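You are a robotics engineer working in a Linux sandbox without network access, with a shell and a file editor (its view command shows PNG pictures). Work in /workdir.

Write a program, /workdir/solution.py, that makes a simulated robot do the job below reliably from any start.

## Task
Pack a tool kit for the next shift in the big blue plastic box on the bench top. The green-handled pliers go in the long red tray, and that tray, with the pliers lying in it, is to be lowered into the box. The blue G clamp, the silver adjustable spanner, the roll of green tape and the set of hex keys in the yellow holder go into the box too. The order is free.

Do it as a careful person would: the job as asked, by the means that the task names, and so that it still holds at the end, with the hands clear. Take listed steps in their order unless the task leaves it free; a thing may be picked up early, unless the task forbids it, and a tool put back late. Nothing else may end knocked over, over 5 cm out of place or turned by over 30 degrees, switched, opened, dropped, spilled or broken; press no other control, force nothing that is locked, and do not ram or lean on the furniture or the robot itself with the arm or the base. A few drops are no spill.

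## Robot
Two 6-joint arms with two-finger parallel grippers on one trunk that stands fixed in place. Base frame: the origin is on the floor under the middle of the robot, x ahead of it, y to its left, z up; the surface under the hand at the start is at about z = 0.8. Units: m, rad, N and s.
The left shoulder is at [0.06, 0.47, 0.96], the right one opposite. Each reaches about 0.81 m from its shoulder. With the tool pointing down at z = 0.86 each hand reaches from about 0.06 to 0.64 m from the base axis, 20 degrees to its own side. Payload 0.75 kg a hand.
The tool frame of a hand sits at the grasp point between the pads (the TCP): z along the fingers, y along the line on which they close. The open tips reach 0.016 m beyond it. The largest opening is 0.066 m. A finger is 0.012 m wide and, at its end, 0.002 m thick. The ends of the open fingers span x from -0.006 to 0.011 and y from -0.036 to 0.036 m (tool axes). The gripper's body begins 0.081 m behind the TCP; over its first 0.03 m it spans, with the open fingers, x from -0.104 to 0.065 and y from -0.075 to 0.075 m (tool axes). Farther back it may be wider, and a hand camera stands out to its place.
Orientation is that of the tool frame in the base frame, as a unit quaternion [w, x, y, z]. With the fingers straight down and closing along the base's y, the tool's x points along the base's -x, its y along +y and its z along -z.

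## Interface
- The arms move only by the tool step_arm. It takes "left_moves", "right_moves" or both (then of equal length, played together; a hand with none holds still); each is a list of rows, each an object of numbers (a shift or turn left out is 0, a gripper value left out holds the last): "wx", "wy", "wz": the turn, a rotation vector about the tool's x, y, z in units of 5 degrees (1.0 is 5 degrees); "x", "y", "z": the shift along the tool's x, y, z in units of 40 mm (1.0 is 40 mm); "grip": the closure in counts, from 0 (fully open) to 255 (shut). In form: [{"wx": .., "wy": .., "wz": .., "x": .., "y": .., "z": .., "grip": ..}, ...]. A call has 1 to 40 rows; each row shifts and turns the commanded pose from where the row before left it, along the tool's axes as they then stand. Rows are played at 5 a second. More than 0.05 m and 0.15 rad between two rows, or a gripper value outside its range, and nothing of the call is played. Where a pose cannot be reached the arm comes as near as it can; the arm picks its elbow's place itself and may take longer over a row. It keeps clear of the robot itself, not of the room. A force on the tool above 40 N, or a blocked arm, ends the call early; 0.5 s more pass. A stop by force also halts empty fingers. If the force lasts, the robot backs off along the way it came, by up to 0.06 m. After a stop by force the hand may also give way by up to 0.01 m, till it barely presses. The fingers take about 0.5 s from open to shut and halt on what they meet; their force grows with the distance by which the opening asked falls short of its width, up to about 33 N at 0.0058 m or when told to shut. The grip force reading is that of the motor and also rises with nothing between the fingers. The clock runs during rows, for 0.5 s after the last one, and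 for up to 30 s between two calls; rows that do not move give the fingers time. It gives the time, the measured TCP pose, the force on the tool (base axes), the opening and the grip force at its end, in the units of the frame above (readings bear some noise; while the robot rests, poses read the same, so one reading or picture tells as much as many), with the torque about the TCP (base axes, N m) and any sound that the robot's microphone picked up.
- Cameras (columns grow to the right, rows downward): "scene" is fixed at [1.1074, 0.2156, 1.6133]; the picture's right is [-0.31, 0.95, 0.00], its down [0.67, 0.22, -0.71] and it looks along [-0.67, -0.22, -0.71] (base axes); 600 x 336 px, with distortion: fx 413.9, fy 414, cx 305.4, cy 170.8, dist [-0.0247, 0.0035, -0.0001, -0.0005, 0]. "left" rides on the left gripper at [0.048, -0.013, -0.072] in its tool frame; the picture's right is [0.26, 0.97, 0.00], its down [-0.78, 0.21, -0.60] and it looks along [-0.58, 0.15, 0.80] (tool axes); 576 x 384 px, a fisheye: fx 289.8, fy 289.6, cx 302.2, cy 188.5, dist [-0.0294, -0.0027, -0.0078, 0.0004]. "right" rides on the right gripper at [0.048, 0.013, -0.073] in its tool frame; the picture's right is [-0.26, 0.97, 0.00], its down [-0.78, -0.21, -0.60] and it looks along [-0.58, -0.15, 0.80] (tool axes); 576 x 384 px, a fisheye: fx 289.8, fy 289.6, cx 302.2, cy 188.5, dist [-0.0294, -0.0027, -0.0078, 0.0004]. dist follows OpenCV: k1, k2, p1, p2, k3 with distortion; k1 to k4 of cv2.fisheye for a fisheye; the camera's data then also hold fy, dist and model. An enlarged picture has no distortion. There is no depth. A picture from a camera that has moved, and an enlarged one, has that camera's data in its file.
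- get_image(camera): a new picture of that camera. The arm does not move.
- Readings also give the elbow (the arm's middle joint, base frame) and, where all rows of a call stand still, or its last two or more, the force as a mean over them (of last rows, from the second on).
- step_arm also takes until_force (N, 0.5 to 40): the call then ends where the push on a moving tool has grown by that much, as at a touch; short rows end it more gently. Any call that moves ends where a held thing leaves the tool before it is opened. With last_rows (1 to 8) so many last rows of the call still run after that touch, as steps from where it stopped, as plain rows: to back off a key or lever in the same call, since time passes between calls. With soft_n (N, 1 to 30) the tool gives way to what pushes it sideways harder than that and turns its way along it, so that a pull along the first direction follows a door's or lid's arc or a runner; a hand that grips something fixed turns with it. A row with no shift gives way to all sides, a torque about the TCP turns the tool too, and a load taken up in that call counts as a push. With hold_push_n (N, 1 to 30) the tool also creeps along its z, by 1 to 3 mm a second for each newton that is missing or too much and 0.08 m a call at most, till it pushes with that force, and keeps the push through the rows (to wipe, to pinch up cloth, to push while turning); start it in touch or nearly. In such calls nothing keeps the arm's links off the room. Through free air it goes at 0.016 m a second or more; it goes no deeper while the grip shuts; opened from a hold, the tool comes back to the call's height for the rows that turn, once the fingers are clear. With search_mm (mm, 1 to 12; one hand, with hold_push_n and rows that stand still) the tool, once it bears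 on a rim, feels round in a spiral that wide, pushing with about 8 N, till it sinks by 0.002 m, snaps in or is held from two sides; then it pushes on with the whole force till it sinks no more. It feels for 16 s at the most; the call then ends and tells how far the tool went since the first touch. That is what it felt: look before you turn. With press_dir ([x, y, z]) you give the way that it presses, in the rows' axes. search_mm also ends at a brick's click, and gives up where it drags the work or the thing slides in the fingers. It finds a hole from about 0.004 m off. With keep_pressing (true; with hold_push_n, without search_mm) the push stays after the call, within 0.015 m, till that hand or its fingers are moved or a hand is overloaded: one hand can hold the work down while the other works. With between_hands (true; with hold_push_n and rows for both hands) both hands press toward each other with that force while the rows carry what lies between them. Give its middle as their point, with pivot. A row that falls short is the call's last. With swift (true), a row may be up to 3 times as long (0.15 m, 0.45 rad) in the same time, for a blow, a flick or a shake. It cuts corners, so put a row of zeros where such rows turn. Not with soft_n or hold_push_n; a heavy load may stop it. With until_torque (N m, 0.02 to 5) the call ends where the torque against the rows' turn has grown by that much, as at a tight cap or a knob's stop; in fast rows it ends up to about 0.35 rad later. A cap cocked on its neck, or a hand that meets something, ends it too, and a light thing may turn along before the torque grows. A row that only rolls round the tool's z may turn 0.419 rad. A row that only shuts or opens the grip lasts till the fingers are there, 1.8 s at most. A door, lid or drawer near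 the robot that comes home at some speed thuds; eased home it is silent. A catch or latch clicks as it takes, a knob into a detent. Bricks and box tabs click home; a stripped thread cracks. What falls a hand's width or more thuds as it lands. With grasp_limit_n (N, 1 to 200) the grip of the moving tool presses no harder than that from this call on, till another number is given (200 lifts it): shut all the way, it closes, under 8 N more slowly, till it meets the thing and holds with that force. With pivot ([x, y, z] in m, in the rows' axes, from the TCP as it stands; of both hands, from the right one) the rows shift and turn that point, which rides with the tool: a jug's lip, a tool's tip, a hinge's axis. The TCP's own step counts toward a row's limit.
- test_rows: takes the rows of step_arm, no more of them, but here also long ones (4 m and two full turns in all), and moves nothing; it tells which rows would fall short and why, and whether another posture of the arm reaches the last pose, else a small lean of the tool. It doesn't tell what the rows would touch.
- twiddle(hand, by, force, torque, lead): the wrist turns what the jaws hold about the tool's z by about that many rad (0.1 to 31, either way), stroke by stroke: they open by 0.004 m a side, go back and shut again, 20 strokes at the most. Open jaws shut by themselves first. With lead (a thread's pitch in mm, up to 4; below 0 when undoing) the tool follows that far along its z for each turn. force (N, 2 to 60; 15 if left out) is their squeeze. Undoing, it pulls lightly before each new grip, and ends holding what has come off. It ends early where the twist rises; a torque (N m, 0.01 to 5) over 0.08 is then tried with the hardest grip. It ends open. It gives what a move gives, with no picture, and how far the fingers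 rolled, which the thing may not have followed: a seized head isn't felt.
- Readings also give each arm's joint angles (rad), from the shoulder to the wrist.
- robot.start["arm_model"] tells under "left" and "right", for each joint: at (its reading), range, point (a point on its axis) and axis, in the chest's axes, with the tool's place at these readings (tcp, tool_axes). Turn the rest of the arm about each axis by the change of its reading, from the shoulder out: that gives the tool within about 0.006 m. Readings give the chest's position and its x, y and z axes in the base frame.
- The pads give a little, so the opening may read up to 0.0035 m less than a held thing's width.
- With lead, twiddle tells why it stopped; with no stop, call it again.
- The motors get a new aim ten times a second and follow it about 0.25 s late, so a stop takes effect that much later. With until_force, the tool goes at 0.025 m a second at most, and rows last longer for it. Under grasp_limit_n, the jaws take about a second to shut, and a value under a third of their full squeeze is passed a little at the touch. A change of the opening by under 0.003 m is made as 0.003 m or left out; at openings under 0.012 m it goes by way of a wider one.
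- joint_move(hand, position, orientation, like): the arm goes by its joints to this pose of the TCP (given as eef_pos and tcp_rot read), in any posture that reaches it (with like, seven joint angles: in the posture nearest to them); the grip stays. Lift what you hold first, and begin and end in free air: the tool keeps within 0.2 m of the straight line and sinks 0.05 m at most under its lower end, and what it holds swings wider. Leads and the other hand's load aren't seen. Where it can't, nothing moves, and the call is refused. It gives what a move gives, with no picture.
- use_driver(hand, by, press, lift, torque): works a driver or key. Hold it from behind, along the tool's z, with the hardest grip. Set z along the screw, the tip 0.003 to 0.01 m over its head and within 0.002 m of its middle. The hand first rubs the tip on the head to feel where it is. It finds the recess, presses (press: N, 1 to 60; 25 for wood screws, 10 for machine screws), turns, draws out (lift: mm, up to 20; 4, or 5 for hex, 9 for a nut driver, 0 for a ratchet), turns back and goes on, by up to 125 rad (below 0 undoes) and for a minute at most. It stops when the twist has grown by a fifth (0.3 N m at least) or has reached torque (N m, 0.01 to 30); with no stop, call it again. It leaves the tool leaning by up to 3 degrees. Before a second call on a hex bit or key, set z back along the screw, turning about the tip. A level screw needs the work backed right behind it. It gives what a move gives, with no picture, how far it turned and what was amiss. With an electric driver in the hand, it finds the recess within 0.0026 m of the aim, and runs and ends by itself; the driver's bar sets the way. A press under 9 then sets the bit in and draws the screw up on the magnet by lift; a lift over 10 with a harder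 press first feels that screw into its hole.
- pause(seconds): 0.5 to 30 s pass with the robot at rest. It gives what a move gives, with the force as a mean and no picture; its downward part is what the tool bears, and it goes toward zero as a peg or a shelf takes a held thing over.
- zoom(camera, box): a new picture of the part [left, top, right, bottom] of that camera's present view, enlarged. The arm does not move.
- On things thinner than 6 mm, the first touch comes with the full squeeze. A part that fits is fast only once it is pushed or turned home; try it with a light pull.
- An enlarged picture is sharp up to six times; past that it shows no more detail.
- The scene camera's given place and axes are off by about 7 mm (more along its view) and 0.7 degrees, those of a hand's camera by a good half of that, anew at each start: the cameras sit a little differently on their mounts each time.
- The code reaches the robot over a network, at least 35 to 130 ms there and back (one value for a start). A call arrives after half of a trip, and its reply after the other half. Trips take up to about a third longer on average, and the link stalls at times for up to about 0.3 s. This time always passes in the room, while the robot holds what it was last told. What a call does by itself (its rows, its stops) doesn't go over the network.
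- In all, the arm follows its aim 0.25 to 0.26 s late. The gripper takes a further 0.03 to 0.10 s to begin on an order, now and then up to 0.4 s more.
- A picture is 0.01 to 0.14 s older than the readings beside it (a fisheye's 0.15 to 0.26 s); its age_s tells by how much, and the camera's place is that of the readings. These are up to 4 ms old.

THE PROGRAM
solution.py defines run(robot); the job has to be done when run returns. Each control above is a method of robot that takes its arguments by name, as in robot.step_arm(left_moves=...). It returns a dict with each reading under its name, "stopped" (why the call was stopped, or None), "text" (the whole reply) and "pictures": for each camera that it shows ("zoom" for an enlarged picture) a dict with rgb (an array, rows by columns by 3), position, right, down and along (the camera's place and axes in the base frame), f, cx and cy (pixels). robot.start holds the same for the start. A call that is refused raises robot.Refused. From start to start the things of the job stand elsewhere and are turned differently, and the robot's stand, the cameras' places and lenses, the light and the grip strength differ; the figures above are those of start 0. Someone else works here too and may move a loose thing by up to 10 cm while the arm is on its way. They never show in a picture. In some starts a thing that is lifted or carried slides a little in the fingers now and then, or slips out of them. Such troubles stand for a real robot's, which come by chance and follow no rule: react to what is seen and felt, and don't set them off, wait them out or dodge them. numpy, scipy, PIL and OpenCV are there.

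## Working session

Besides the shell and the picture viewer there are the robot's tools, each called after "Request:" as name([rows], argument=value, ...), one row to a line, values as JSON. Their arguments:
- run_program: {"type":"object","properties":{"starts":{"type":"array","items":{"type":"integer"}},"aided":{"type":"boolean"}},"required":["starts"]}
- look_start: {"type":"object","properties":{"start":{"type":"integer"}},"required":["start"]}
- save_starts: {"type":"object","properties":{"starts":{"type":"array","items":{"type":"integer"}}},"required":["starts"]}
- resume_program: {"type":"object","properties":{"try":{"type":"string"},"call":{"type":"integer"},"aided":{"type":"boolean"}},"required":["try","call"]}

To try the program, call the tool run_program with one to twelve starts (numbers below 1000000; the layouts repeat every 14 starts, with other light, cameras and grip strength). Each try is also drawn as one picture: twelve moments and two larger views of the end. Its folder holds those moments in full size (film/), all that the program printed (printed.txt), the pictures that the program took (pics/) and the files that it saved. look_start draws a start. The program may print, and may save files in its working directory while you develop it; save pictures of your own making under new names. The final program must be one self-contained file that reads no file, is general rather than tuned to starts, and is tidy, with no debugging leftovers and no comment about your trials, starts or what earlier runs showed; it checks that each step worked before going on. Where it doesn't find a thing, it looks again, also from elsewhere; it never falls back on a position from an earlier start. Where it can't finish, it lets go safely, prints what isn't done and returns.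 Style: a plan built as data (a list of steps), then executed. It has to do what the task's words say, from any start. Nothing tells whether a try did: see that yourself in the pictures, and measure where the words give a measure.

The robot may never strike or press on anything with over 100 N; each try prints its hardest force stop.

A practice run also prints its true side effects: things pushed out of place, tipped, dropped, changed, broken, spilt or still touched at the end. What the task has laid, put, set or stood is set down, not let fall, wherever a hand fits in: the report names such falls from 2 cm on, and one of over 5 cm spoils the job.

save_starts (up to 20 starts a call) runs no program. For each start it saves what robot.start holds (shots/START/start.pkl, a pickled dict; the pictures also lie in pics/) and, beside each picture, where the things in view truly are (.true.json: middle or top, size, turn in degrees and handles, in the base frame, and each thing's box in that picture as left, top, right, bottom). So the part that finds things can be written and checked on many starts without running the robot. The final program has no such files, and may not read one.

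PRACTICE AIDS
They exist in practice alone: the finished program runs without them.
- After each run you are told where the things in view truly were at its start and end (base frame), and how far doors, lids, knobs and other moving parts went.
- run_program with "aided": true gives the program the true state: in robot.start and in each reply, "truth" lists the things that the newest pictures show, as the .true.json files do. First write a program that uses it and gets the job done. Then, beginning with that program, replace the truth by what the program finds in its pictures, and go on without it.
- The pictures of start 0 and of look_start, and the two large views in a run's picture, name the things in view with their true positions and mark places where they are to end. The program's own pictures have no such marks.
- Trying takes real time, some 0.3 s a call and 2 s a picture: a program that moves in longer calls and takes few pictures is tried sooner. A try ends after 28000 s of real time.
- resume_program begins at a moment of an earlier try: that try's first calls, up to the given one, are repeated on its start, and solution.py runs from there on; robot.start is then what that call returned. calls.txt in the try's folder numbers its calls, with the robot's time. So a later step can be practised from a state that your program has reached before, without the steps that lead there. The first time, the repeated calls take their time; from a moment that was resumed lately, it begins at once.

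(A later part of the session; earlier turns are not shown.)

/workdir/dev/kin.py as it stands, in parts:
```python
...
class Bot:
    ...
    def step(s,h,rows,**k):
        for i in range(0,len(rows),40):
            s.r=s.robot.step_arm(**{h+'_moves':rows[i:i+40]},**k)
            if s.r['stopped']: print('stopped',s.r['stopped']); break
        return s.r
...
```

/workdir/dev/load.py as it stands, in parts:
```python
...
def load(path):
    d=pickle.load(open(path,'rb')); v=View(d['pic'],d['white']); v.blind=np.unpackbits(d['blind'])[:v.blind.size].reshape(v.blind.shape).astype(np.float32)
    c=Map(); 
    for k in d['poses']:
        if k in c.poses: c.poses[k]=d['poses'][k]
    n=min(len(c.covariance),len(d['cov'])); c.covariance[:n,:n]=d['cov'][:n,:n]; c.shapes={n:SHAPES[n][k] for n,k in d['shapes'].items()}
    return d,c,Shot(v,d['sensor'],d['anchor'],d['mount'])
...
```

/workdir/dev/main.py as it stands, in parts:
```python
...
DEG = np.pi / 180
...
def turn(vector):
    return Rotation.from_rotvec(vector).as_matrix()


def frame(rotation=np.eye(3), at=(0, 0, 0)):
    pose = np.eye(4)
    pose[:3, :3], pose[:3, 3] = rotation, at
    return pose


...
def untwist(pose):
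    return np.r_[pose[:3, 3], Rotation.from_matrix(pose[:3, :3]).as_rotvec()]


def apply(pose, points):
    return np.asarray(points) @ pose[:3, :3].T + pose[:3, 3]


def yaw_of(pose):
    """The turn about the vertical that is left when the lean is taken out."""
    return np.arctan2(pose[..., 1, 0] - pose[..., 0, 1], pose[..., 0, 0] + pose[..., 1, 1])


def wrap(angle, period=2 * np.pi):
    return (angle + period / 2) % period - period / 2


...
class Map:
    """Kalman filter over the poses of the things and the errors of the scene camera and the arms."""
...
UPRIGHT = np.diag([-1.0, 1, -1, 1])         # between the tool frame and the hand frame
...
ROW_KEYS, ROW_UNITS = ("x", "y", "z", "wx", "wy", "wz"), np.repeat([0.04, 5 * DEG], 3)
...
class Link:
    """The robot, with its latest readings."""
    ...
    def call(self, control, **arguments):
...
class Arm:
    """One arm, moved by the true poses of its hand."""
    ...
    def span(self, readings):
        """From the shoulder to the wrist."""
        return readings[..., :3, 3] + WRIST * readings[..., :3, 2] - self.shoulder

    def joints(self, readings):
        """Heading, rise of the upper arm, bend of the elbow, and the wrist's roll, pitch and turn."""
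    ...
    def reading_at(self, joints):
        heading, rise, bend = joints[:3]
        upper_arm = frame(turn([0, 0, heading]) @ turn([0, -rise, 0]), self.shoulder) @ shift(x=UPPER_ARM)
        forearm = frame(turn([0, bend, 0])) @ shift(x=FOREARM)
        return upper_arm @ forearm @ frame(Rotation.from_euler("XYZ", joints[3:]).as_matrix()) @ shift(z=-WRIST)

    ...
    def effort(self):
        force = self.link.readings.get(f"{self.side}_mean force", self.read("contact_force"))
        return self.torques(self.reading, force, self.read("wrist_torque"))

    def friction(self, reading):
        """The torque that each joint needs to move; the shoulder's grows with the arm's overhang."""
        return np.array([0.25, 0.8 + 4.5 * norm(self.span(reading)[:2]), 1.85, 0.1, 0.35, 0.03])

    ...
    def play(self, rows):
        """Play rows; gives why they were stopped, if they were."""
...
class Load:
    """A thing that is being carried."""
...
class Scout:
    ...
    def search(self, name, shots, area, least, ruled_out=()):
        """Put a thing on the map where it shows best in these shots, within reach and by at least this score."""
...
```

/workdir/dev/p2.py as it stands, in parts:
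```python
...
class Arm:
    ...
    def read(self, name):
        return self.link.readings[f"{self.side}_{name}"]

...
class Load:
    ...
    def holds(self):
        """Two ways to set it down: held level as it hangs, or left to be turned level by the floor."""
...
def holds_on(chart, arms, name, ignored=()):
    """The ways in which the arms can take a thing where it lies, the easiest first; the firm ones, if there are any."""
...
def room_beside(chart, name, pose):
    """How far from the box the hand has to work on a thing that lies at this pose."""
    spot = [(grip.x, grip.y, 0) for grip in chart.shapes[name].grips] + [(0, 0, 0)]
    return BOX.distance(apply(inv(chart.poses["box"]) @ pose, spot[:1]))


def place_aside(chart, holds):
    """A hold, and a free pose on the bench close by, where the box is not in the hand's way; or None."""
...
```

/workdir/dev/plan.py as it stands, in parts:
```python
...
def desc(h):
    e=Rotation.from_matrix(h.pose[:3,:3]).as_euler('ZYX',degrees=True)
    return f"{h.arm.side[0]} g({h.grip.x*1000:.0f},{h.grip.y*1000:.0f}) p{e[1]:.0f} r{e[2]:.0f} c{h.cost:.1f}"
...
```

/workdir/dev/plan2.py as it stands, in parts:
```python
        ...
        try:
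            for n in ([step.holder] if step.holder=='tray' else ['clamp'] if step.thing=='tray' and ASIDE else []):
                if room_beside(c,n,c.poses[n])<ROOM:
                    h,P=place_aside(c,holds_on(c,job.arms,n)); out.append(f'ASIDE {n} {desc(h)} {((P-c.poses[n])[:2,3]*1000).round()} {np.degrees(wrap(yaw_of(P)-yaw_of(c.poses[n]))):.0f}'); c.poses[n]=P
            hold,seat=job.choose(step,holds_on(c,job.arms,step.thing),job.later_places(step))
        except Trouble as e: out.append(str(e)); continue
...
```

```bash
cd /workdir/dev && cat plan.py | head -40; python - <<'E'
s=open('plan2.py').read()
a=s.index("            for n in ([step.holder]"); b=s.index("            hold,seat=job.choose")
s=s[:a]+'''            for n in ([step.holder] if step.holder=='tray' else [step.thing] if not job.holds(step.thing)[0].grip.firm else []):
                if 0<room_beside(c,n,c.poses[n])<ROOM:
                    r=place_aside(c,holds_on(c,job.arms,n))
                    if not r: out.append('NO ASIDE '+n); continue
                    h,P=r; out.append(f'ASIDE {n} {desc(h)} {((P-c.poses[n])[:2,3]*1000).round()} {np.degrees(wrap(yaw_of(P)-yaw_of(c.poses[n]))):.0f}'); c.poses[n]=P
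'''+s[b:]
open('plan2.py','w').write(s)
E
(python plan2.py 0 1 2 3 4 5 6 > /tmp/a.txt 2>&1 & python plan2.py 7 8 9 10 11 12 13 > /tmp/b.txt 2>&1; wait); cat /tmp/a.txt /tmp/b.txt
```

```text
from load import *
import json,sys,time
NAMES={'parts tote':'box','pin tray':'tray','pliers':'pliers','g clamp':'clamp','adjustable spanner':'spanner','insulating tape':'tape','hex key set':'hex keys'}
def truth(s):
    T={}
    for k in (s,s+14,s+28):
        for f in glob.glob(f'../shots/{k}/pics/*.true.json'):
            d=json.load(open(f))
            for t in (d if isinstance(d,list) else d['things']):
                if t['name'] in NAMES: T.setdefault(NAMES[t['name']],t)
    return T
class R:
    Refused=KeyError
    def __init__(s,k): s.start=pickle.load(open(f'../shots/{k}/start.pkl','rb'))
def setup(s):
    job=Packer(R(s),PLAN); T=truth(s)
    for n in SHAPES:
        if n in T: job.chart.put(n,SHAPES[n][0],tpose(T[n],n),JUST_LAID)
        else: print('missing',n)
    return job
def desc(h):
    e=Rotation.from_matrix(h.pose[:3,:3]).as_euler('ZYX',degrees=True)
    return f"{h.arm.side[0]} g({h.grip.x*1000:.0f},{h.grip.y*1000:.0f}) p{e[1]:.0f} r{e[2]:.0f} c{h.cost:.1f}"
if __name__=='__main__':
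  for s in range(14):
    job=setup(s); c=job.chart; out=[]
    for n in SHAPES:
        if n=='box' or n not in c.shapes: continue
        hs=holds_on(c,job.arms,n)
        if not hs: out.append(n+': NONE'); continue
        h=hs[0]; P=c.poses[n]@h.pose
        gap=BOX.distance(apply(inv(c.poses['box'])@P,hand_points(h.grip.opening)))
        out.append(f"{n[:4]}: {desc(h)} L{norm(h.arm.span(P))*1000:.0f} b{gap*1000:.0f}")
    print(s,' | '.join(out))
0 plie: l g(10,0) p-18 r0 c0.6 L280/532 b25 | tray: l g(19,-31) p-25 r-8 c2.8 L424/543 b19 | span: r g(6,1) p-18 r0 c0.2 L340/543 b31 | clam: r g(14,39) p-25 r0 c2.3 L330/586 b38 | hex : l g(0,0) p-32 r0 c0.5 L462/557 b37 | tape: r g(-12,21) p-32 r0 c0.5 L510/532 b37 True 14s
1 ASIDE tray l g(10,31) p0 r0 c0.2 [96. 36.] 30 | plie: l g(10,0) p0 r0 c0.0 L259/497 b33 | tray: l g(-19,31) p0 r0 c2.2 L423/541 b20 | span: r g(6,1) p-25 r0 c0.5 L344/551 b16 | ASIDE clamp r g(-36,6) p-25 r-0 c0.7 [ -0. -60.] -30 | clam: r g(14,39) p-18 r0 c1.1 L508/557 b25 | hex : l g(25,0) p-25 r-16 c13.3 L572/518 b49 | tape: r g(-21,-12) p-44 r0 c4.8 L567/567 b30 True 10s
2 plie: l g(10,0) p0 r0 c0.0 L303/470 b80 | tray: l g(18,31) p32 r0 c2.9 L536/569 b17 | span: r g(6,1) p38 r0 c1.4 L469/572 b21 | clam: r g(14,39) p-10 r0 c2.6 L502/544 b15 | hex : l g(0,0) p-32 r8 c2.1 L552/553 b28 | tape: r g(0,24) p-32 r0 c0.5 L460/575 b14 True 14s
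3 plie: l g(10,0) p-10 r0 c0.3 L396/434 b22 | tray: l g(19,-31) p-18 r-8 c2.7 L319/521 b19 | span: r g(6,1) p-18 r0 c0.2 L370/564 b43 | clam: r g(14,39) p32 r0 c0.7 L540/561 b25 | hex : l g(0,0) p-38 r0 c0.8 L526/564 b21 | tape: r g(21,12) p-44 r0 c2.4 L527/575 b42 True 10s
4 plie: l g(10,0) p0 r0 c0.0 L365/480 b27 | tray: l g(-29,31) p38 r-8 c6.1 L505/554 b17 | span: r g(6,1) p38 r0 c1.4 L477/587 b9 | ASIDE clamp r g(-36,6) p-25 r-0 c0.6 [  0. -72.] -15 | clam: r g(14,39) p-32 r8 c2.6 L332/572 b8 | hex : l g(0,0) p-32 r-8 c3.1 L545/554 b51 | tape: r g(21,-12) p-44 r0 c3.4 L564/570 b12 True 9s
5 plie: l g(10,0) p18 r0 c0.5 L420/359 b23 | tray: l g(19,31) p-10 r-8 c2.7 L343/564 b17 | span: r g(6,1) p-18 r0 c0.2 L271/545 b14 | ASIDE clamp r g(-36,6) p25 r0 c0.7 [ -0. -60.] 0 | clam: r g(14,39) p-32 r-8 c2.3 L300/574 b27 | hex : l g(0,0) p-18 r0 c0.2 L494/544 b43 | tape: r g(12,-21) p-32 r0 c0.7 L540/547 b22 True 15s
6 ASIDE tray l g(0,31) p-10 r0 c0.1 [-0. 36.] 0 | plie: l g(10,0) p0 r0 c0.1 L410/474 b31 | tray: l g(-29,-31) p-32 r0 c5.1 L315/570 b19 | span: r g(6,1) p-18 r0 c0.2 L337/550 b21 | clam: r g(14,39) p-18 r8 c3.8 L356/552 b20 | hex : l g(25,0) p-32 r8 c3.8 L566/532 b18 | tape: r g(12,-21) p-32 r0 c0.5 L499/543 b24 True 13s
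7 plie: l g(10,0) p10 r0 c0.7 L284/434 b46 | tray: l g(-19,-31) p-32 r0 c4.0 L252/583 b16 | span: r g(6,1) p-32 r0 c0.8 L418/568 b22 | clam: r g(14,39) p-18 r0 c0.2 L274/555 b27 | hex : l g(-25,0) p-25 r8 c2.2 L441/524 b24 | tape: r g(24,0) p-32 r0 c0.6 L535/563 b30 True 13s
8 plie: l g(10,0) p-10 r0 c0.2 L304/440 b72 | tray: l g(-29,-31) p-10 r8 c2.8 L330/545 b17 | span: r g(6,1) p-18 r0 c0.2 L417/516 b9 | clam: r g(14,39) p-38 r-8 c2.9 L423/570 b17 | hex : l g(-25,0) p-38 r0 c1.7 L463/548 b50 | tape: r g(-12,-21) p-38 r0 c2.7 L571/545 b37 True 12s
9 ASIDE tray l g(0,-31) p0 r0 c0.2 [-60.  48.] -30 | plie: l g(10,0) p-10 r0 c0.2 L235/411 b37 | tray: l g(19,31) p-18 r0 c2.1 L307/436 b31 | span: r g(6,1) p-18 r0 c0.2 L217/550 b34 | clam: r g(14,39) p0 r0 c0.0 L338/540 b25 | hex : l g(0,0) p-18 r0 c0.2 L414/525 b22 | tape: r g(0,24) p-25 r8 c5.3 L567/549 b25 True 13s
10 ASIDE tray l g(0,-31) p0 r0 c0.0 [-0. 24.] 0 | plie: l g(10,0) p0 r0 c0.0 L313/458 b36 | tray: l g(19,-31) p-18 r-8 c2.7 L312/523 b19 | span: r g(6,1) p-32 r0 c1.5 L269/581 b10 | ASIDE clamp r g(-36,6) p18 r0 c0.6 [ -0. -60.] 0 | clam: r g(14,39) p-38 r-8 c2.9 L345/579 b27 | hex : l g(0,0) p-32 r-16 c9.8 L545/538 b27 | tape: r g(-12,21) p-32 r0 c2.7 L562/553 b14 True 9s
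11 plie: l g(10,0) p0 r0 c0.5 L323/464 b86 | tray: l g(19,-31) p-32 r-8 c3.9 L292/551 b17 | span: r g(6,1) p-18 r0 c0.2 L307/545 b42 | ASIDE clamp r g(-36,6) p10 r0 c0.3 [  0. -60.] 0 | clam: r g(14,39) p-18 r0 c0.2 L296/541 b25 | hex : l g(25,0) p-38 r8 c3.3 L553/560 b22 | tape: r g(0,24) p-32 r0 c1.3 L558/447 b25 True 13s
12 plie: l g(10,0) p0 r0 c0.0 L452/482 b46 | tray: l g(-28,-31) p-25 r-8 c3.6 L357/546 b19 | span: r g(6,1) p-18 r0 c0.2 L298/536 b47 | clam: r g(14,39) p-32 r0 c1.5 L317/572 b29 | hex : l g(0,0) p-32 r-8 c3.8 L569/557 b15 | tape: r g(12,21) p-25 r0 c0.3 L528/541 b34 True 18s
13 ASIDE tray l g(0,31) p-10 r0 c0.9 [-72.  48.] -30 | plie: l g(10,0) p-10 r0 c0.2 L433/434 b38 | tray: l g(-29,-31) p-18 r8 c3.0 L324/540 b19 | span: r g(6,1) p-10 r0 c0.1 L308/549 b11 | clam: r g(14,39) p-32 r-8 c1.8 L341/567 b46 | hex : l g(0,0) p-32 r0 c2.3 L569/544 b27 | tape: r g(-0,-24) p-44 r0 c6.7 L575/539 b11 True 8s
```

```bash
cd /workdir/dev && cat > ../solution.py <<'E'
import sys; sys.path.insert(0,'/workdir/dev')
import pickle, numpy as np
from main import *
import main as M
def run(robot):
    np.set_printoptions(suppress=True,precision=2,linewidth=200)
    link=Link(robot); link.readings=pickle.load(open('/workdir/shots/24/start.pkl','rb'))
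    arm=Arm('right',link,Map()); link.call('pause',seconds=.5)
    arm.load=Load(None,None,0.0209,None,{},7.0)
    def show(label,s=None):
        F=np.array(arm.read('contact_force'))
        print(label,s and s[:18],'q',np.degrees(arm.joints(arm.reading)),'eff',arm.effort,'F%.0f'%norm(F),'L%.0f'%(1000*norm(arm.span(arm.reading))))
    show('start'); print('fr',arm.friction(arm.reading))
    def leg(label,dq,n):
        q=arm.joints(arm.reading); path=[arm.reading]+[arm.reading_at(j) for j in np.linspace(q,q+dq,n+1)[1:]]
        aims=arm.aims(path); rows=[]
        for before, after in zip(aims, aims[1:]):
            step = untwist(UPRIGHT @ inv(arm.reading_at(before)) @ arm.reading_at(after) @ UPRIGHT)
            rows.append(dict(zip(ROW_KEYS,(step/ROW_UNITS).tolist())))
        show(label,arm.play(rows+[{}]*2))
    z=np.zeros(6)
    leg('relax',z,2)
    leg('lift',np.array([0,.04,0,0,.04,0]),3)
    leg('relax',z,2)
    leg('fold',np.array([0,0,.075,0,-.075,0]),3)
    leg('relax',z,2)
    leg('lift',np.array([0,.04,0,0,.04,0]),3)
    leg('fold',np.array([0,0,.075,0,-.075,0]),3)
    leg('lift',np.array([0,.04,0,0,.04,0]),3)
    leg('fold',np.array([0,0,.075,0,-.075,0]),3)
E
```

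```text
(no output)
```

Request:
resume_program(try="021_start24", call=269, aided=true)

```text
start 24: the program ran to its end; ended at 396 s after 10 calls; force stops 3, the hardest at 40 N; side effects: g clamp is still touched; g clamp does not stay where it was left; picture: runs/025_start24/film.png
truly, at the start (base frame, m): pliers middle [0.373, 0.433, 0.808], turned 167.0 degrees; pin tray middle [0.435, 0.293, 0.812], turned -179.0 degrees; parts tote middle [0.49, 0.05, 0.86], turned -90.0 degrees; g clamp middle [0.408, -0.197, 0.813], turned 10.0 degrees; adjustable spanner middle [0.376, -0.387, 0.808], turned -32.0 degrees; insulating tape middle [0.652, -0.157, 0.809], turned 179.0 degrees; hex key set middle [0.689, 0.27, 0.814], turned -3.0 degrees
truly, at the end (base frame, m): pliers middle [0.55, 0.141, 0.816], turned 180.0 degrees; pin tray middle [0.541, 0.133, 0.816], turned 180.0 degrees; parts tote middle [0.49, 0.05, 0.86], turned -90.0 degrees; g clamp middle [0.361, 0.052, 0.908], turned 90.0 degrees; adjustable spanner middle [0.399, 0.032, 0.812], turned 92.0 degrees; insulating tape middle [0.652, -0.157, 0.809], turned 179.0 degrees; hex key set middle [0.689, 0.27, 0.814], turned -3.0 degrees
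start None q [ 54.4   36.98  27.93  13.36  -3.9  -57.09] eff [ 0.19 -0.24 -1.99  0.22  0.18  0.01] F28 L588
fr [0.25 3.23 1.85 0.1  0.35 0.03]
relax None q [ 54.41  36.92  27.55  13.44  -4.1  -57.01] eff [ 0.24  5.02 -1.22  0.2  -0.48 -0.05] F25 L589
lift stopped in row 3 ( q [ 54.48  37.16  28.13  13.05  -3.84 -56.93] eff [ 0.62  1.02 -0.51  0.05 -0.49 -0.  ] F4 L588
relax None q [ 54.41  37.16  28.05  13.34  -3.98 -56.98] eff [-0.22  4.34 -1.15  0.23 -0.16 -0.01] F14 L588
fold None q [ 54.39  36.96  32.26  13.15  -8.51 -56.85] eff [ 0.04  6.41 -1.37  0.05 -0.39 -0.02] F17 L582
relax None q [ 54.4   36.88  32.06  13.39  -8.53 -56.86] eff [-0.12  4.95 -1.45  0.23 -0.53 -0.  ] F19 L582
lift None q [ 54.44  37.03  31.81  13.36  -5.91 -57.14] eff [ 0.28 12.55 -4.11  0.02  0.22  0.03] F32 L583
fold stopped in row 2 ( q [ 54.39  37.1   32.27  13.35  -5.87 -57.16] eff [ 0.14 -0.33 -2.42  0.03  0.16  0.03] F32 L582
lift stopped in row 5 ( q [ 54.41  37.2   32.16  13.25  -3.52 -57.48] eff [ 0.21 12.84 -3.9   0.04  0.11  0.01] F20 L582
fold None q [ 54.39  34.42  36.84  13.28  -8.07 -57.56] eff [ 0.16 -0.1   0.07  0.02 -0.45  0.01] F4 L575
```

```bash
cd /workdir/dev && python - <<'E'
import pickle,numpy as np
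s=pickle.load(open('../shots/24/start.pkl','rb'))
m=s['arm_model']['right']
for k in m: print(k,np.round(m[k],3).tolist())
E
python - <<'E'
s=open('/workdir/solution.py').read()
s=s[:s.index("    leg('relax',z,2)")]+'''    print(arm.read('joint angles'))
    leg('down',np.array([0,-.06,0,0,-.06,0]),3)
    for k in range(4): leg('lift',np.array([0,.025,0,0,.025,0]),3); print(arm.read('joint angles'))
    leg('relax',z,2)
    leg('swing',np.array([-.1,0,0,0,0,0]),4)
    for k in range(2): leg('lift',np.array([0,.025,0,0,.025,0]),3); print(arm.read('joint angles'))
'''
open('/workdir/solution.py','w').write(s)
E
```

```text
at [1.054, 0.305, 0.0, 1.002, 0.001, 1.845, 1.052]
range [[-3.054, 3.054], [-1.815, 1.222], [0.0, 0.0], [0.035, 3.107], [-3.054, 3.054], [-1.833, 2.199], [-3.054, 3.054]]
point [[0.06, -0.47, -0.048], [0.06, -0.47, 0.0], [0.06, -0.47, 0.0], [0.133, -0.342, 0.268], [0.228, -0.174, 0.32], [0.276, -0.09, 0.346], [0.275, -0.091, 0.242]]
axis [[0.0, 0.0, 1.0], [-0.869, 0.494, 0.0], [0.0, 0.0, 0.0], [-0.869, 0.494, 0.0], [0.477, 0.839, 0.26], [-0.869, 0.494, 0.0], [-0.006, -0.009, -1.0]]Traceback (most recent call last):
  File "<stdin>", line 4, in <module>
    return _wrapfunc(a, 'round', decimals=decimals, out=out)
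    return _wrapit(obj, method, *args, **kwds)
    result = getattr(arr, method)(*args, **kwds)
numpy._core._exceptions._UFuncOutputCastingError: Cannot cast ufunc 'multiply' output from dtype('float64') to dtype('bool') with casting rule 'same_kind'
```

Request:
resume_program(try="021_start24", call=269, aided=true)

```text
start 24: the program ran to its end; ended at 397 s after 10 calls; force stops 4, the hardest at 40 N; side effects: g clamp is still touched; picture: runs/026_start24/film.png
truly, at the start (base frame, m): pliers middle [0.373, 0.433, 0.808], turned 167.0 degrees; pin tray middle [0.435, 0.293, 0.812], turned -179.0 degrees; parts tote middle [0.49, 0.05, 0.86], turned -90.0 degrees; g clamp middle [0.408, -0.197, 0.813], turned 10.0 degrees; adjustable spanner middle [0.376, -0.387, 0.808], turned -32.0 degrees; insulating tape middle [0.652, -0.157, 0.809], turned 179.0 degrees; hex key set middle [0.689, 0.27, 0.814], turned -3.0 degrees
truly, at the end (base frame, m): pliers middle [0.55, 0.141, 0.816], turned 180.0 degrees; pin tray middle [0.541, 0.133, 0.816], turned 180.0 degrees; parts tote middle [0.49, 0.05, 0.86], turned -90.0 degrees; g clamp middle [0.411, 0.024, 0.939], turned 85.0 degrees; adjustable spanner middle [0.399, 0.032, 0.812], turned 92.0 degrees; insulating tape middle [0.652, -0.157, 0.809], turned 179.0 degrees; hex key set middle [0.689, 0.27, 0.814], turned -3.0 degrees
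start None q [ 54.4   36.98  27.93  13.36  -3.9  -57.09] eff [ 0.19 -0.24 -1.99  0.22  0.18  0.01] F28 L588
fr [0.25 3.23 1.85 0.1  0.35 0.03]
[0.949, 0.73, 0.0, 0.682, 0.236, 1.501, 0.993]
down None q [ 54.52  33.78  27.82  13.45  -7.76 -56.98] eff [ 0.12 -0.24 -1.29  0.26 -0.47 -0.02] F19 L588
lift stopped in row 3 ( q [ 54.55  33.69  27.77  13.19  -7.43 -57.04] eff [ 0.1   0.66 -1.76  0.16 -0.22  0.01] F18 L588
[0.953, 0.787, 0.0, 0.679, 0.229, 1.443, 0.997]
lift stopped in row 3 ( q [ 54.54  33.87  28.07  12.86  -6.93 -57.32] eff [ 0.25  0.5  -0.78 -0.01 -0.49 -0.01] F4 L588
[0.953, 0.787, 0.0, 0.677, 0.223, 1.454, 1.0]
lift stopped in row 5 ( q [ 54.6   33.53  27.2   12.8   -4.49 -57.35] eff [-0.54 12.28 -4.6   0.07 -0.36 -0.02] F2 L589
[0.953, 0.791, 0.0, 0.668, 0.225, 1.494, 1.002]
lift None q [ 54.62  33.38  30.76  12.78  -4.98 -57.02] eff [ 0.28  6.32 -2.08  0.06  0.2   0.02] F15 L584
[0.953, 0.794, 0.0, 0.731, 0.225, 1.485, 0.995]
relax None q [ 54.57  33.48  30.89  12.94  -5.04 -57.07] eff [ 0.22  4.7  -2.67  0.13  0.21  0.03] F12 L584
swing None q [ 48.95  33.87  29.88  13.    -4.4  -57.35] eff [-0.15  2.7  -2.23  0.23  0.05 -0.  ] F9 L586
lift stopped in row 3 ( q [ 48.99  33.78  30.06  12.76  -3.98 -57.4 ] eff [ 0.16  1.39 -1.31  0.02 -0.37 -0.05] F6 L585
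[0.855, 0.787, 0.0, 0.717, 0.223, 1.503, 1.002]
lift None q [ 48.95  33.94  29.98  12.77  -2.57 -57.31] eff [-0.08 11.02 -3.48  0.09  0.24  0.06] F31 L585
[0.855, 0.785, 0.0, 0.714, 0.223, 1.529, 1.002]
```

```bash
cd /workdir/dev && cat > w6.py <<'E'
import re,glob,sys
from main import *
rows=[]
for f in sorted(glob.glob('../runs/0[12]*/log.txt')):
    if int(f.split('/')[2][:3])<int(sys.argv[1]): continue
    name=None; prev=None; loaded=False
    for l in open(f):
        m=re.search(r'PICK (.*?) (left|right)',l)
        if m: name,side=m.groups(); loaded=False
        if 'grip 255' in l: loaded=True
        elif ' grip ' in l or 'slipped' in l: loaded=False
        m=re.search(r'#(\d+) ([lr])\d+ .*-> \((\S+) (\S+) (\S+) \| (\S+) (\S+) yaw (\S+)\) miss \[(.*?)\] \S+ L(\d+) b(\S+)/(\S+)',l)
        if m:
            x,y,z,a,b,yaw=map(float,m.groups()[2:8]); miss=np.array(m.group(9).split(),float)
            T=frame(turn([0,0,yaw*DEG])@turn([a*DEG,b*DEG,0]),(np.array([x,y,z])+miss)/1000); sh=np.array([.06,.47 if m.group(2)=='l' else -.47,.96])
            w=apply(T,(0,0,.2))-sh; L=float(m.group(10))/1000
            bend=2*np.arccos(min(L/.606,1)); rise=np.arcsin(w[2]/norm(w))+bend/2
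            if loaded and name==sys.argv[2] and prev is not None and z-prev[0]>20:
                rows.append((norm(w[:2]),norm((T[:3,3]-sh)[:2]),float(m.group(12)),miss[2],np.degrees(rise-prev[1]),'STOP' in l,f.split('/')[2],m.group(1)))
            prev=(z+miss[2],rise)
for r in sorted(rows,key=lambda r:r[0]+r[1]):
    if r[0]>float(sys.argv[3]): print('wrist %.3f tcp %.3f b %.1f missz %.1f drise %.1f %s %s #%s'%r)
E
python w6.py 17 clamp .44; echo; python w6.py 19 tray .47;  echo; python w6.py 19 "hex keys" .53
```

```text
wrist 0.479 tcp 0.493 b 5.5 missz -8.2 drise 3.6 False 021_start13 #274
wrist 0.541 tcp 0.434 b 5.5 missz 1.3 drise 8.0 False 021_start17 #267
wrist 0.476 tcp 0.499 b 6.4 missz -2.2 drise 4.5 False 019_start3 #207
wrist 0.481 tcp 0.495 b 5.6 missz -0.6 drise 10.4 False 021_start13 #277
wrist 0.503 tcp 0.477 b 4.9 missz -5.8 drise 2.6 False 017_start2 #216
wrist 0.479 tcp 0.501 b 5.6 missz 1.3 drise 9.2 False 019_start3 #210
wrist 0.506 tcp 0.476 b 4.6 missz -0.1 drise 6.2 False 017_start2 #219
wrist 0.531 tcp 0.454 b 5.0 missz 1.1 drise 16.1 False 020_start8 #241
wrist 0.548 tcp 0.443 b 6.3 missz -9.1 drise 2.6 False 021_start17 #264
wrist 0.464 tcp 0.534 b 4.2 missz -8.5 drise 3.8 False 020_start8 #208
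wrist 0.512 tcp 0.499 b 6.1 missz -1.1 drise 4.2 False 020_start13 #242
wrist 0.512 tcp 0.501 b 5.1 missz -1.7 drise 7.8 False 020_start13 #245
wrist 0.495 tcp 0.542 b 5.3 missz -2.4 drise 3.9 False 021_start22 #221
wrist 0.496 tcp 0.542 b 5.3 missz -2.1 drise 10.1 False 021_start22 #224
wrist 0.530 tcp 0.511 b 6.2 missz 0.6 drise 3.5 False 019_start1 #264
wrist 0.514 tcp 0.541 b 4.9 missz 2.2 drise 0.4 False 017_start2 #224
wrist 0.520 tcp 0.545 b 7.7 missz 2.2 drise 9.0 False 021_start24 #277
wrist 0.571 tcp 0.494 b 5.6 missz -5.4 drise 2.7 False 020_start8 #238
wrist 0.527 tcp 0.557 b 7.0 missz 1.8 drise 14.1 False 020_start13 #614
wrist 0.515 tcp 0.577 b -8.3 missz -69.1 drise -0.0 True 021_start24 #275
wrist 0.517 tcp 0.579 b -6.9 missz -63.0 drise 0.5 True 021_start24 #274
wrist 0.519 tcp 0.581 b -7.1 missz -59.6 drise 0.1 True 021_start24 #273
wrist 0.521 tcp 0.583 b -4.9 missz -51.9 drise -0.3 True 021_start24 #272
wrist 0.543 tcp 0.568 b -6.9 missz -76.5 drise 0.6 True 021_start24 #276
wrist 0.556 tcp 0.586 b -6.0 missz -118.0 drise 0.5 True 020_start13 #613
wrist 0.560 tcp 0.590 b -7.1 missz -120.0 drise 0.6 True 020_start13 #612
wrist 0.517 tcp 0.639 b -6.1 missz -123.9 drise -0.2 True 020_start13 #566
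wrist 0.563 tcp 0.593 b -6.7 missz -120.3 drise 0.5 True 020_start13 #611
wrist 0.523 tcp 0.635 b -5.4 missz -115.2 drise 0.1 True 020_start13 #567
wrist 0.563 tcp 0.596 b 7.4 missz -9.1 drise 2.3 False 020_start13 #608
wrist 0.518 tcp 0.643 b 7.4 missz -16.4 drise 2.3 False 020_start13 #563
wrist 0.527 tcp 0.639 b -5.8 missz -128.0 drise 0.2 True 020_start13 #526
wrist 0.523 tcp 0.645 b -6.6 missz -128.5 drise -0.1 True 020_start13 #525
wrist 0.524 tcp 0.650 b 7.4 missz -17.3 drise 1.9 False 020_start13 #522
wrist 0.544 tcp 0.651 b -8.0 missz -155.1 drise 0.4 True 020_start13 #487
wrist 0.544 tcp 0.656 b -7.0 missz -132.4 drise 0.6 True 020_start13 #335
wrist 0.541 tcp 0.659 b 17.9 missz -36.2 drise -0.3 False 020_start13 #483
wrist 0.541 tcp 0.660 b -6.4 missz -133.9 drise 0.0 True 020_start13 #334
wrist 0.547 tcp 0.656 b -6.5 missz -154.7 drise 0.7 True 020_start13 #486
wrist 0.542 tcp 0.665 b 11.6 missz -18.2 drise 1.3 False 020_start13 #331
wrist 0.550 tcp 0.660 b -8.3 missz -130.3 drise 0.6 True 020_start13 #297
wrist 0.551 tcp 0.661 b 0.6 missz -13.0 drise 0.0 False 021_start18 #305
wrist 0.548 tcp 0.666 b 11.7 missz -18.4 drise 1.9 False 020_start13 #293
wrist 0.551 tcp 0.664 b -5.5 missz -130.5 drise 0.1 True 020_start13 #296

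wrist 0.480 tcp 0.370 b 4.2 missz -4.8 drise 3.8 False 019_start10 #136
wrist 0.481 tcp 0.370 b 3.3 missz 1.5 drise 9.2 False 019_start10 #139
wrist 0.504 tcp 0.398 b 2.8 missz 0.1 drise 8.5 False 021_start18 #103
wrist 0.504 tcp 0.398 b 3.0 missz -0.3 drise 4.3 False 019_start4 #97
wrist 0.505 tcp 0.400 b 2.8 missz 0.4 drise 7.6 False 019_start4 #100
wrist 0.506 tcp 0.400 b 2.8 missz -0.9 drise 4.0 False 021_start18 #100
wrist 0.532 tcp 0.426 b 2.5 missz -1.0 drise 7.3 False 020_start2 #104
wrist 0.533 tcp 0.428 b 2.7 missz -2.0 drise 3.5 False 020_start2 #101

wrist 0.532 tcp 0.624 b 2.5 missz 1.6 drise 12.5 False 020_start11 #339
wrist 0.543 tcp 0.620 b 3.5 missz -0.2 drise 3.6 False 019_start6 #282
wrist 0.550 tcp 0.624 b 2.9 missz 5.0 drise 4.3 False 020_start2 #297
wrist 0.579 tcp 0.595 b 3.3 missz 2.4 drise 2.3 False 020_start12 #260
wrist 0.559 tcp 0.622 b 2.3 missz 0.0 drise 2.8 False 019_start4 #275
wrist 0.559 tcp 0.624 b 2.3 missz 0.5 drise 3.1 False 021_start18 #345
wrist 0.538 tcp 0.645 b 3.7 missz -1.7 drise 3.9 False 020_start13 #372
wrist 0.544 tcp 0.648 b 2.8 missz 1.4 drise 3.5 False 019_start3 #264
wrist 0.553 tcp 0.646 b 2.7 missz -3.2 drise 3.2 False 020_start11 #336
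wrist 0.547 tcp 0.653 b 3.8 missz 1.0 drise 3.2 False 021_start13 #545
wrist 0.564 tcp 0.660 b 3.3 missz -8.5 drise 2.5 False 021_start15 #426
wrist 0.572 tcp 0.667 b 2.9 missz -5.5 drise 1.4 False 019_start1 #317
```

```bash
cd /workdir/dev && cat > w7.py <<'E'
import re,glob,sys,collections
from main import *
W=collections.defaultdict(list)
for f in sorted(glob.glob('../runs/0[12]*/log.txt')):
    if int(f.split('/')[2][:3])<int(sys.argv[1]): continue
    name=None; loaded=False; first=False; last=0
    for l in open(f):
        m=re.search(r'PICK (.*?) (left|right)',l)
        if m: name,side=m.groups(); loaded=False
        if 'grip 255' in l: loaded=True; first=True
        elif ' grip ' in l or 'slipped' in l: loaded=False
        m=re.search(r'#(\d+) ([lr])\d+ .*-> \((\S+) (\S+) (\S+) \| (\S+) (\S+) yaw (\S+)\) miss \[(.*?)\] \S+ L(\d+) b(\S+)/(\S+)',l)
        if m:
            x,y,z,a,b,yaw=map(float,m.groups()[2:8]); miss=np.array(m.group(9).split(),float)
            T=frame(turn([0,0,yaw*DEG])@turn([a*DEG,b*DEG,0]),(np.array([x,y,z])+miss)/1000); sh=np.array([.06,.47 if m.group(2)=='l' else -.47,.96])
            w=norm((apply(T,(0,0,.2))-sh)[:2]); t=norm((T[:3,3]-sh)[:2])
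            if loaded and first: W[name].append(float(m.group(12))*w/t); first=False
            if 'STOP' in l:
                if int(m.group(1))>last+2: print(f.split('/')[2],'#'+m.group(1),name,loaded,'wrist %.3f tcp %.3f L%s'%(w,t,m.group(10)),miss,'z %.0f'%(z+miss[2]))
                last=int(m.group(1))
for n in W: print(n,np.round(np.percentile(W[n],[10,50,90]),1))
E
python w7.py 16
```

```text
017_start2 #324 hex keys False wrist 0.515 tcp 0.628 L511 [ 4.6 -1.1 10.6] z 830
017_start2 #385 hex keys False wrist 0.541 tcp 0.637 L544 [ 0.3 -1.4  0.7] z 829
017_start4 #168 clamp True wrist 0.546 tcp 0.651 L583 [ 0.  -0.9 -6. ] z 972
017_start4 #298 hex keys False wrist 0.545 tcp 0.666 L548 [-1.  -0.8  2.4] z 830
017_start4 #507 hex keys False wrist 0.569 tcp 0.687 L570 [-0.6 -0.4  3.1] z 831
019_start3 #215 clamp True wrist 0.568 tcp 0.680 L579 [1.1 0.6 1. ] z 979
019_start4 #233 clamp True wrist 0.550 tcp 0.674 L557 [  0.   -0.9 -13.1] z 862
019_start4 #238 clamp True wrist 0.550 tcp 0.674 L557 [ -1.   -0.6 -11.8] z 863
019_start6 #290 hex keys True wrist 0.558 tcp 0.670 L589 [ 0.4 -1.1  6.4] z 984
020_start13 #296 clamp True wrist 0.551 tcp 0.664 L549 [   9.     8.6 -130.5] z 848
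020_start13 #334 clamp True wrist 0.541 tcp 0.660 L546 [   5.4    4.1 -133.9] z 844
020_start13 #486 clamp True wrist 0.547 tcp 0.656 L549 [  13.1   11.3 -154.7] z 823
020_start13 #525 clamp True wrist 0.523 tcp 0.645 L532 [  -3.    -5.5 -128.5] z 850
020_start13 #566 clamp True wrist 0.517 tcp 0.639 L528 [  -3.4   -2.5 -123.9] z 854
020_start13 #611 clamp True wrist 0.563 tcp 0.593 L570 [  21.8   29.9 -120.3] z 858
020_start13 #620 clamp True wrist 0.546 tcp 0.629 L580 [ 1.3 -0.8  8.9] z 969
020_start13 #628 clamp True wrist 0.544 tcp 0.628 L557 [ 0.5 -3.3 -9.7] z 868
020_start2 #247 clamp True wrist 0.561 tcp 0.683 L588 [-0.3 -0.6 -3. ] z 975
020_start9 #240 spanner False wrist 0.204 tcp 0.259 L207 [-0.7 -0.9  4.1] z 822
021_start18 #302 clamp True wrist 0.548 tcp 0.659 L557 [ -1.7  -1.1 -17.6] z 868
021_start24 #270 clamp True wrist 0.525 tcp 0.587 L582 [ -0.2   5.2 -13.5] z 978
spanner [1.4 2.6 3.9]
pliers [1.1 2.1 2.8]
tray [1.  3.  3.8]
clamp [4.2 5.7 7.5]
hex keys [2.1 2.5 3.1]
tape [0.3 0.9 1.4]
```

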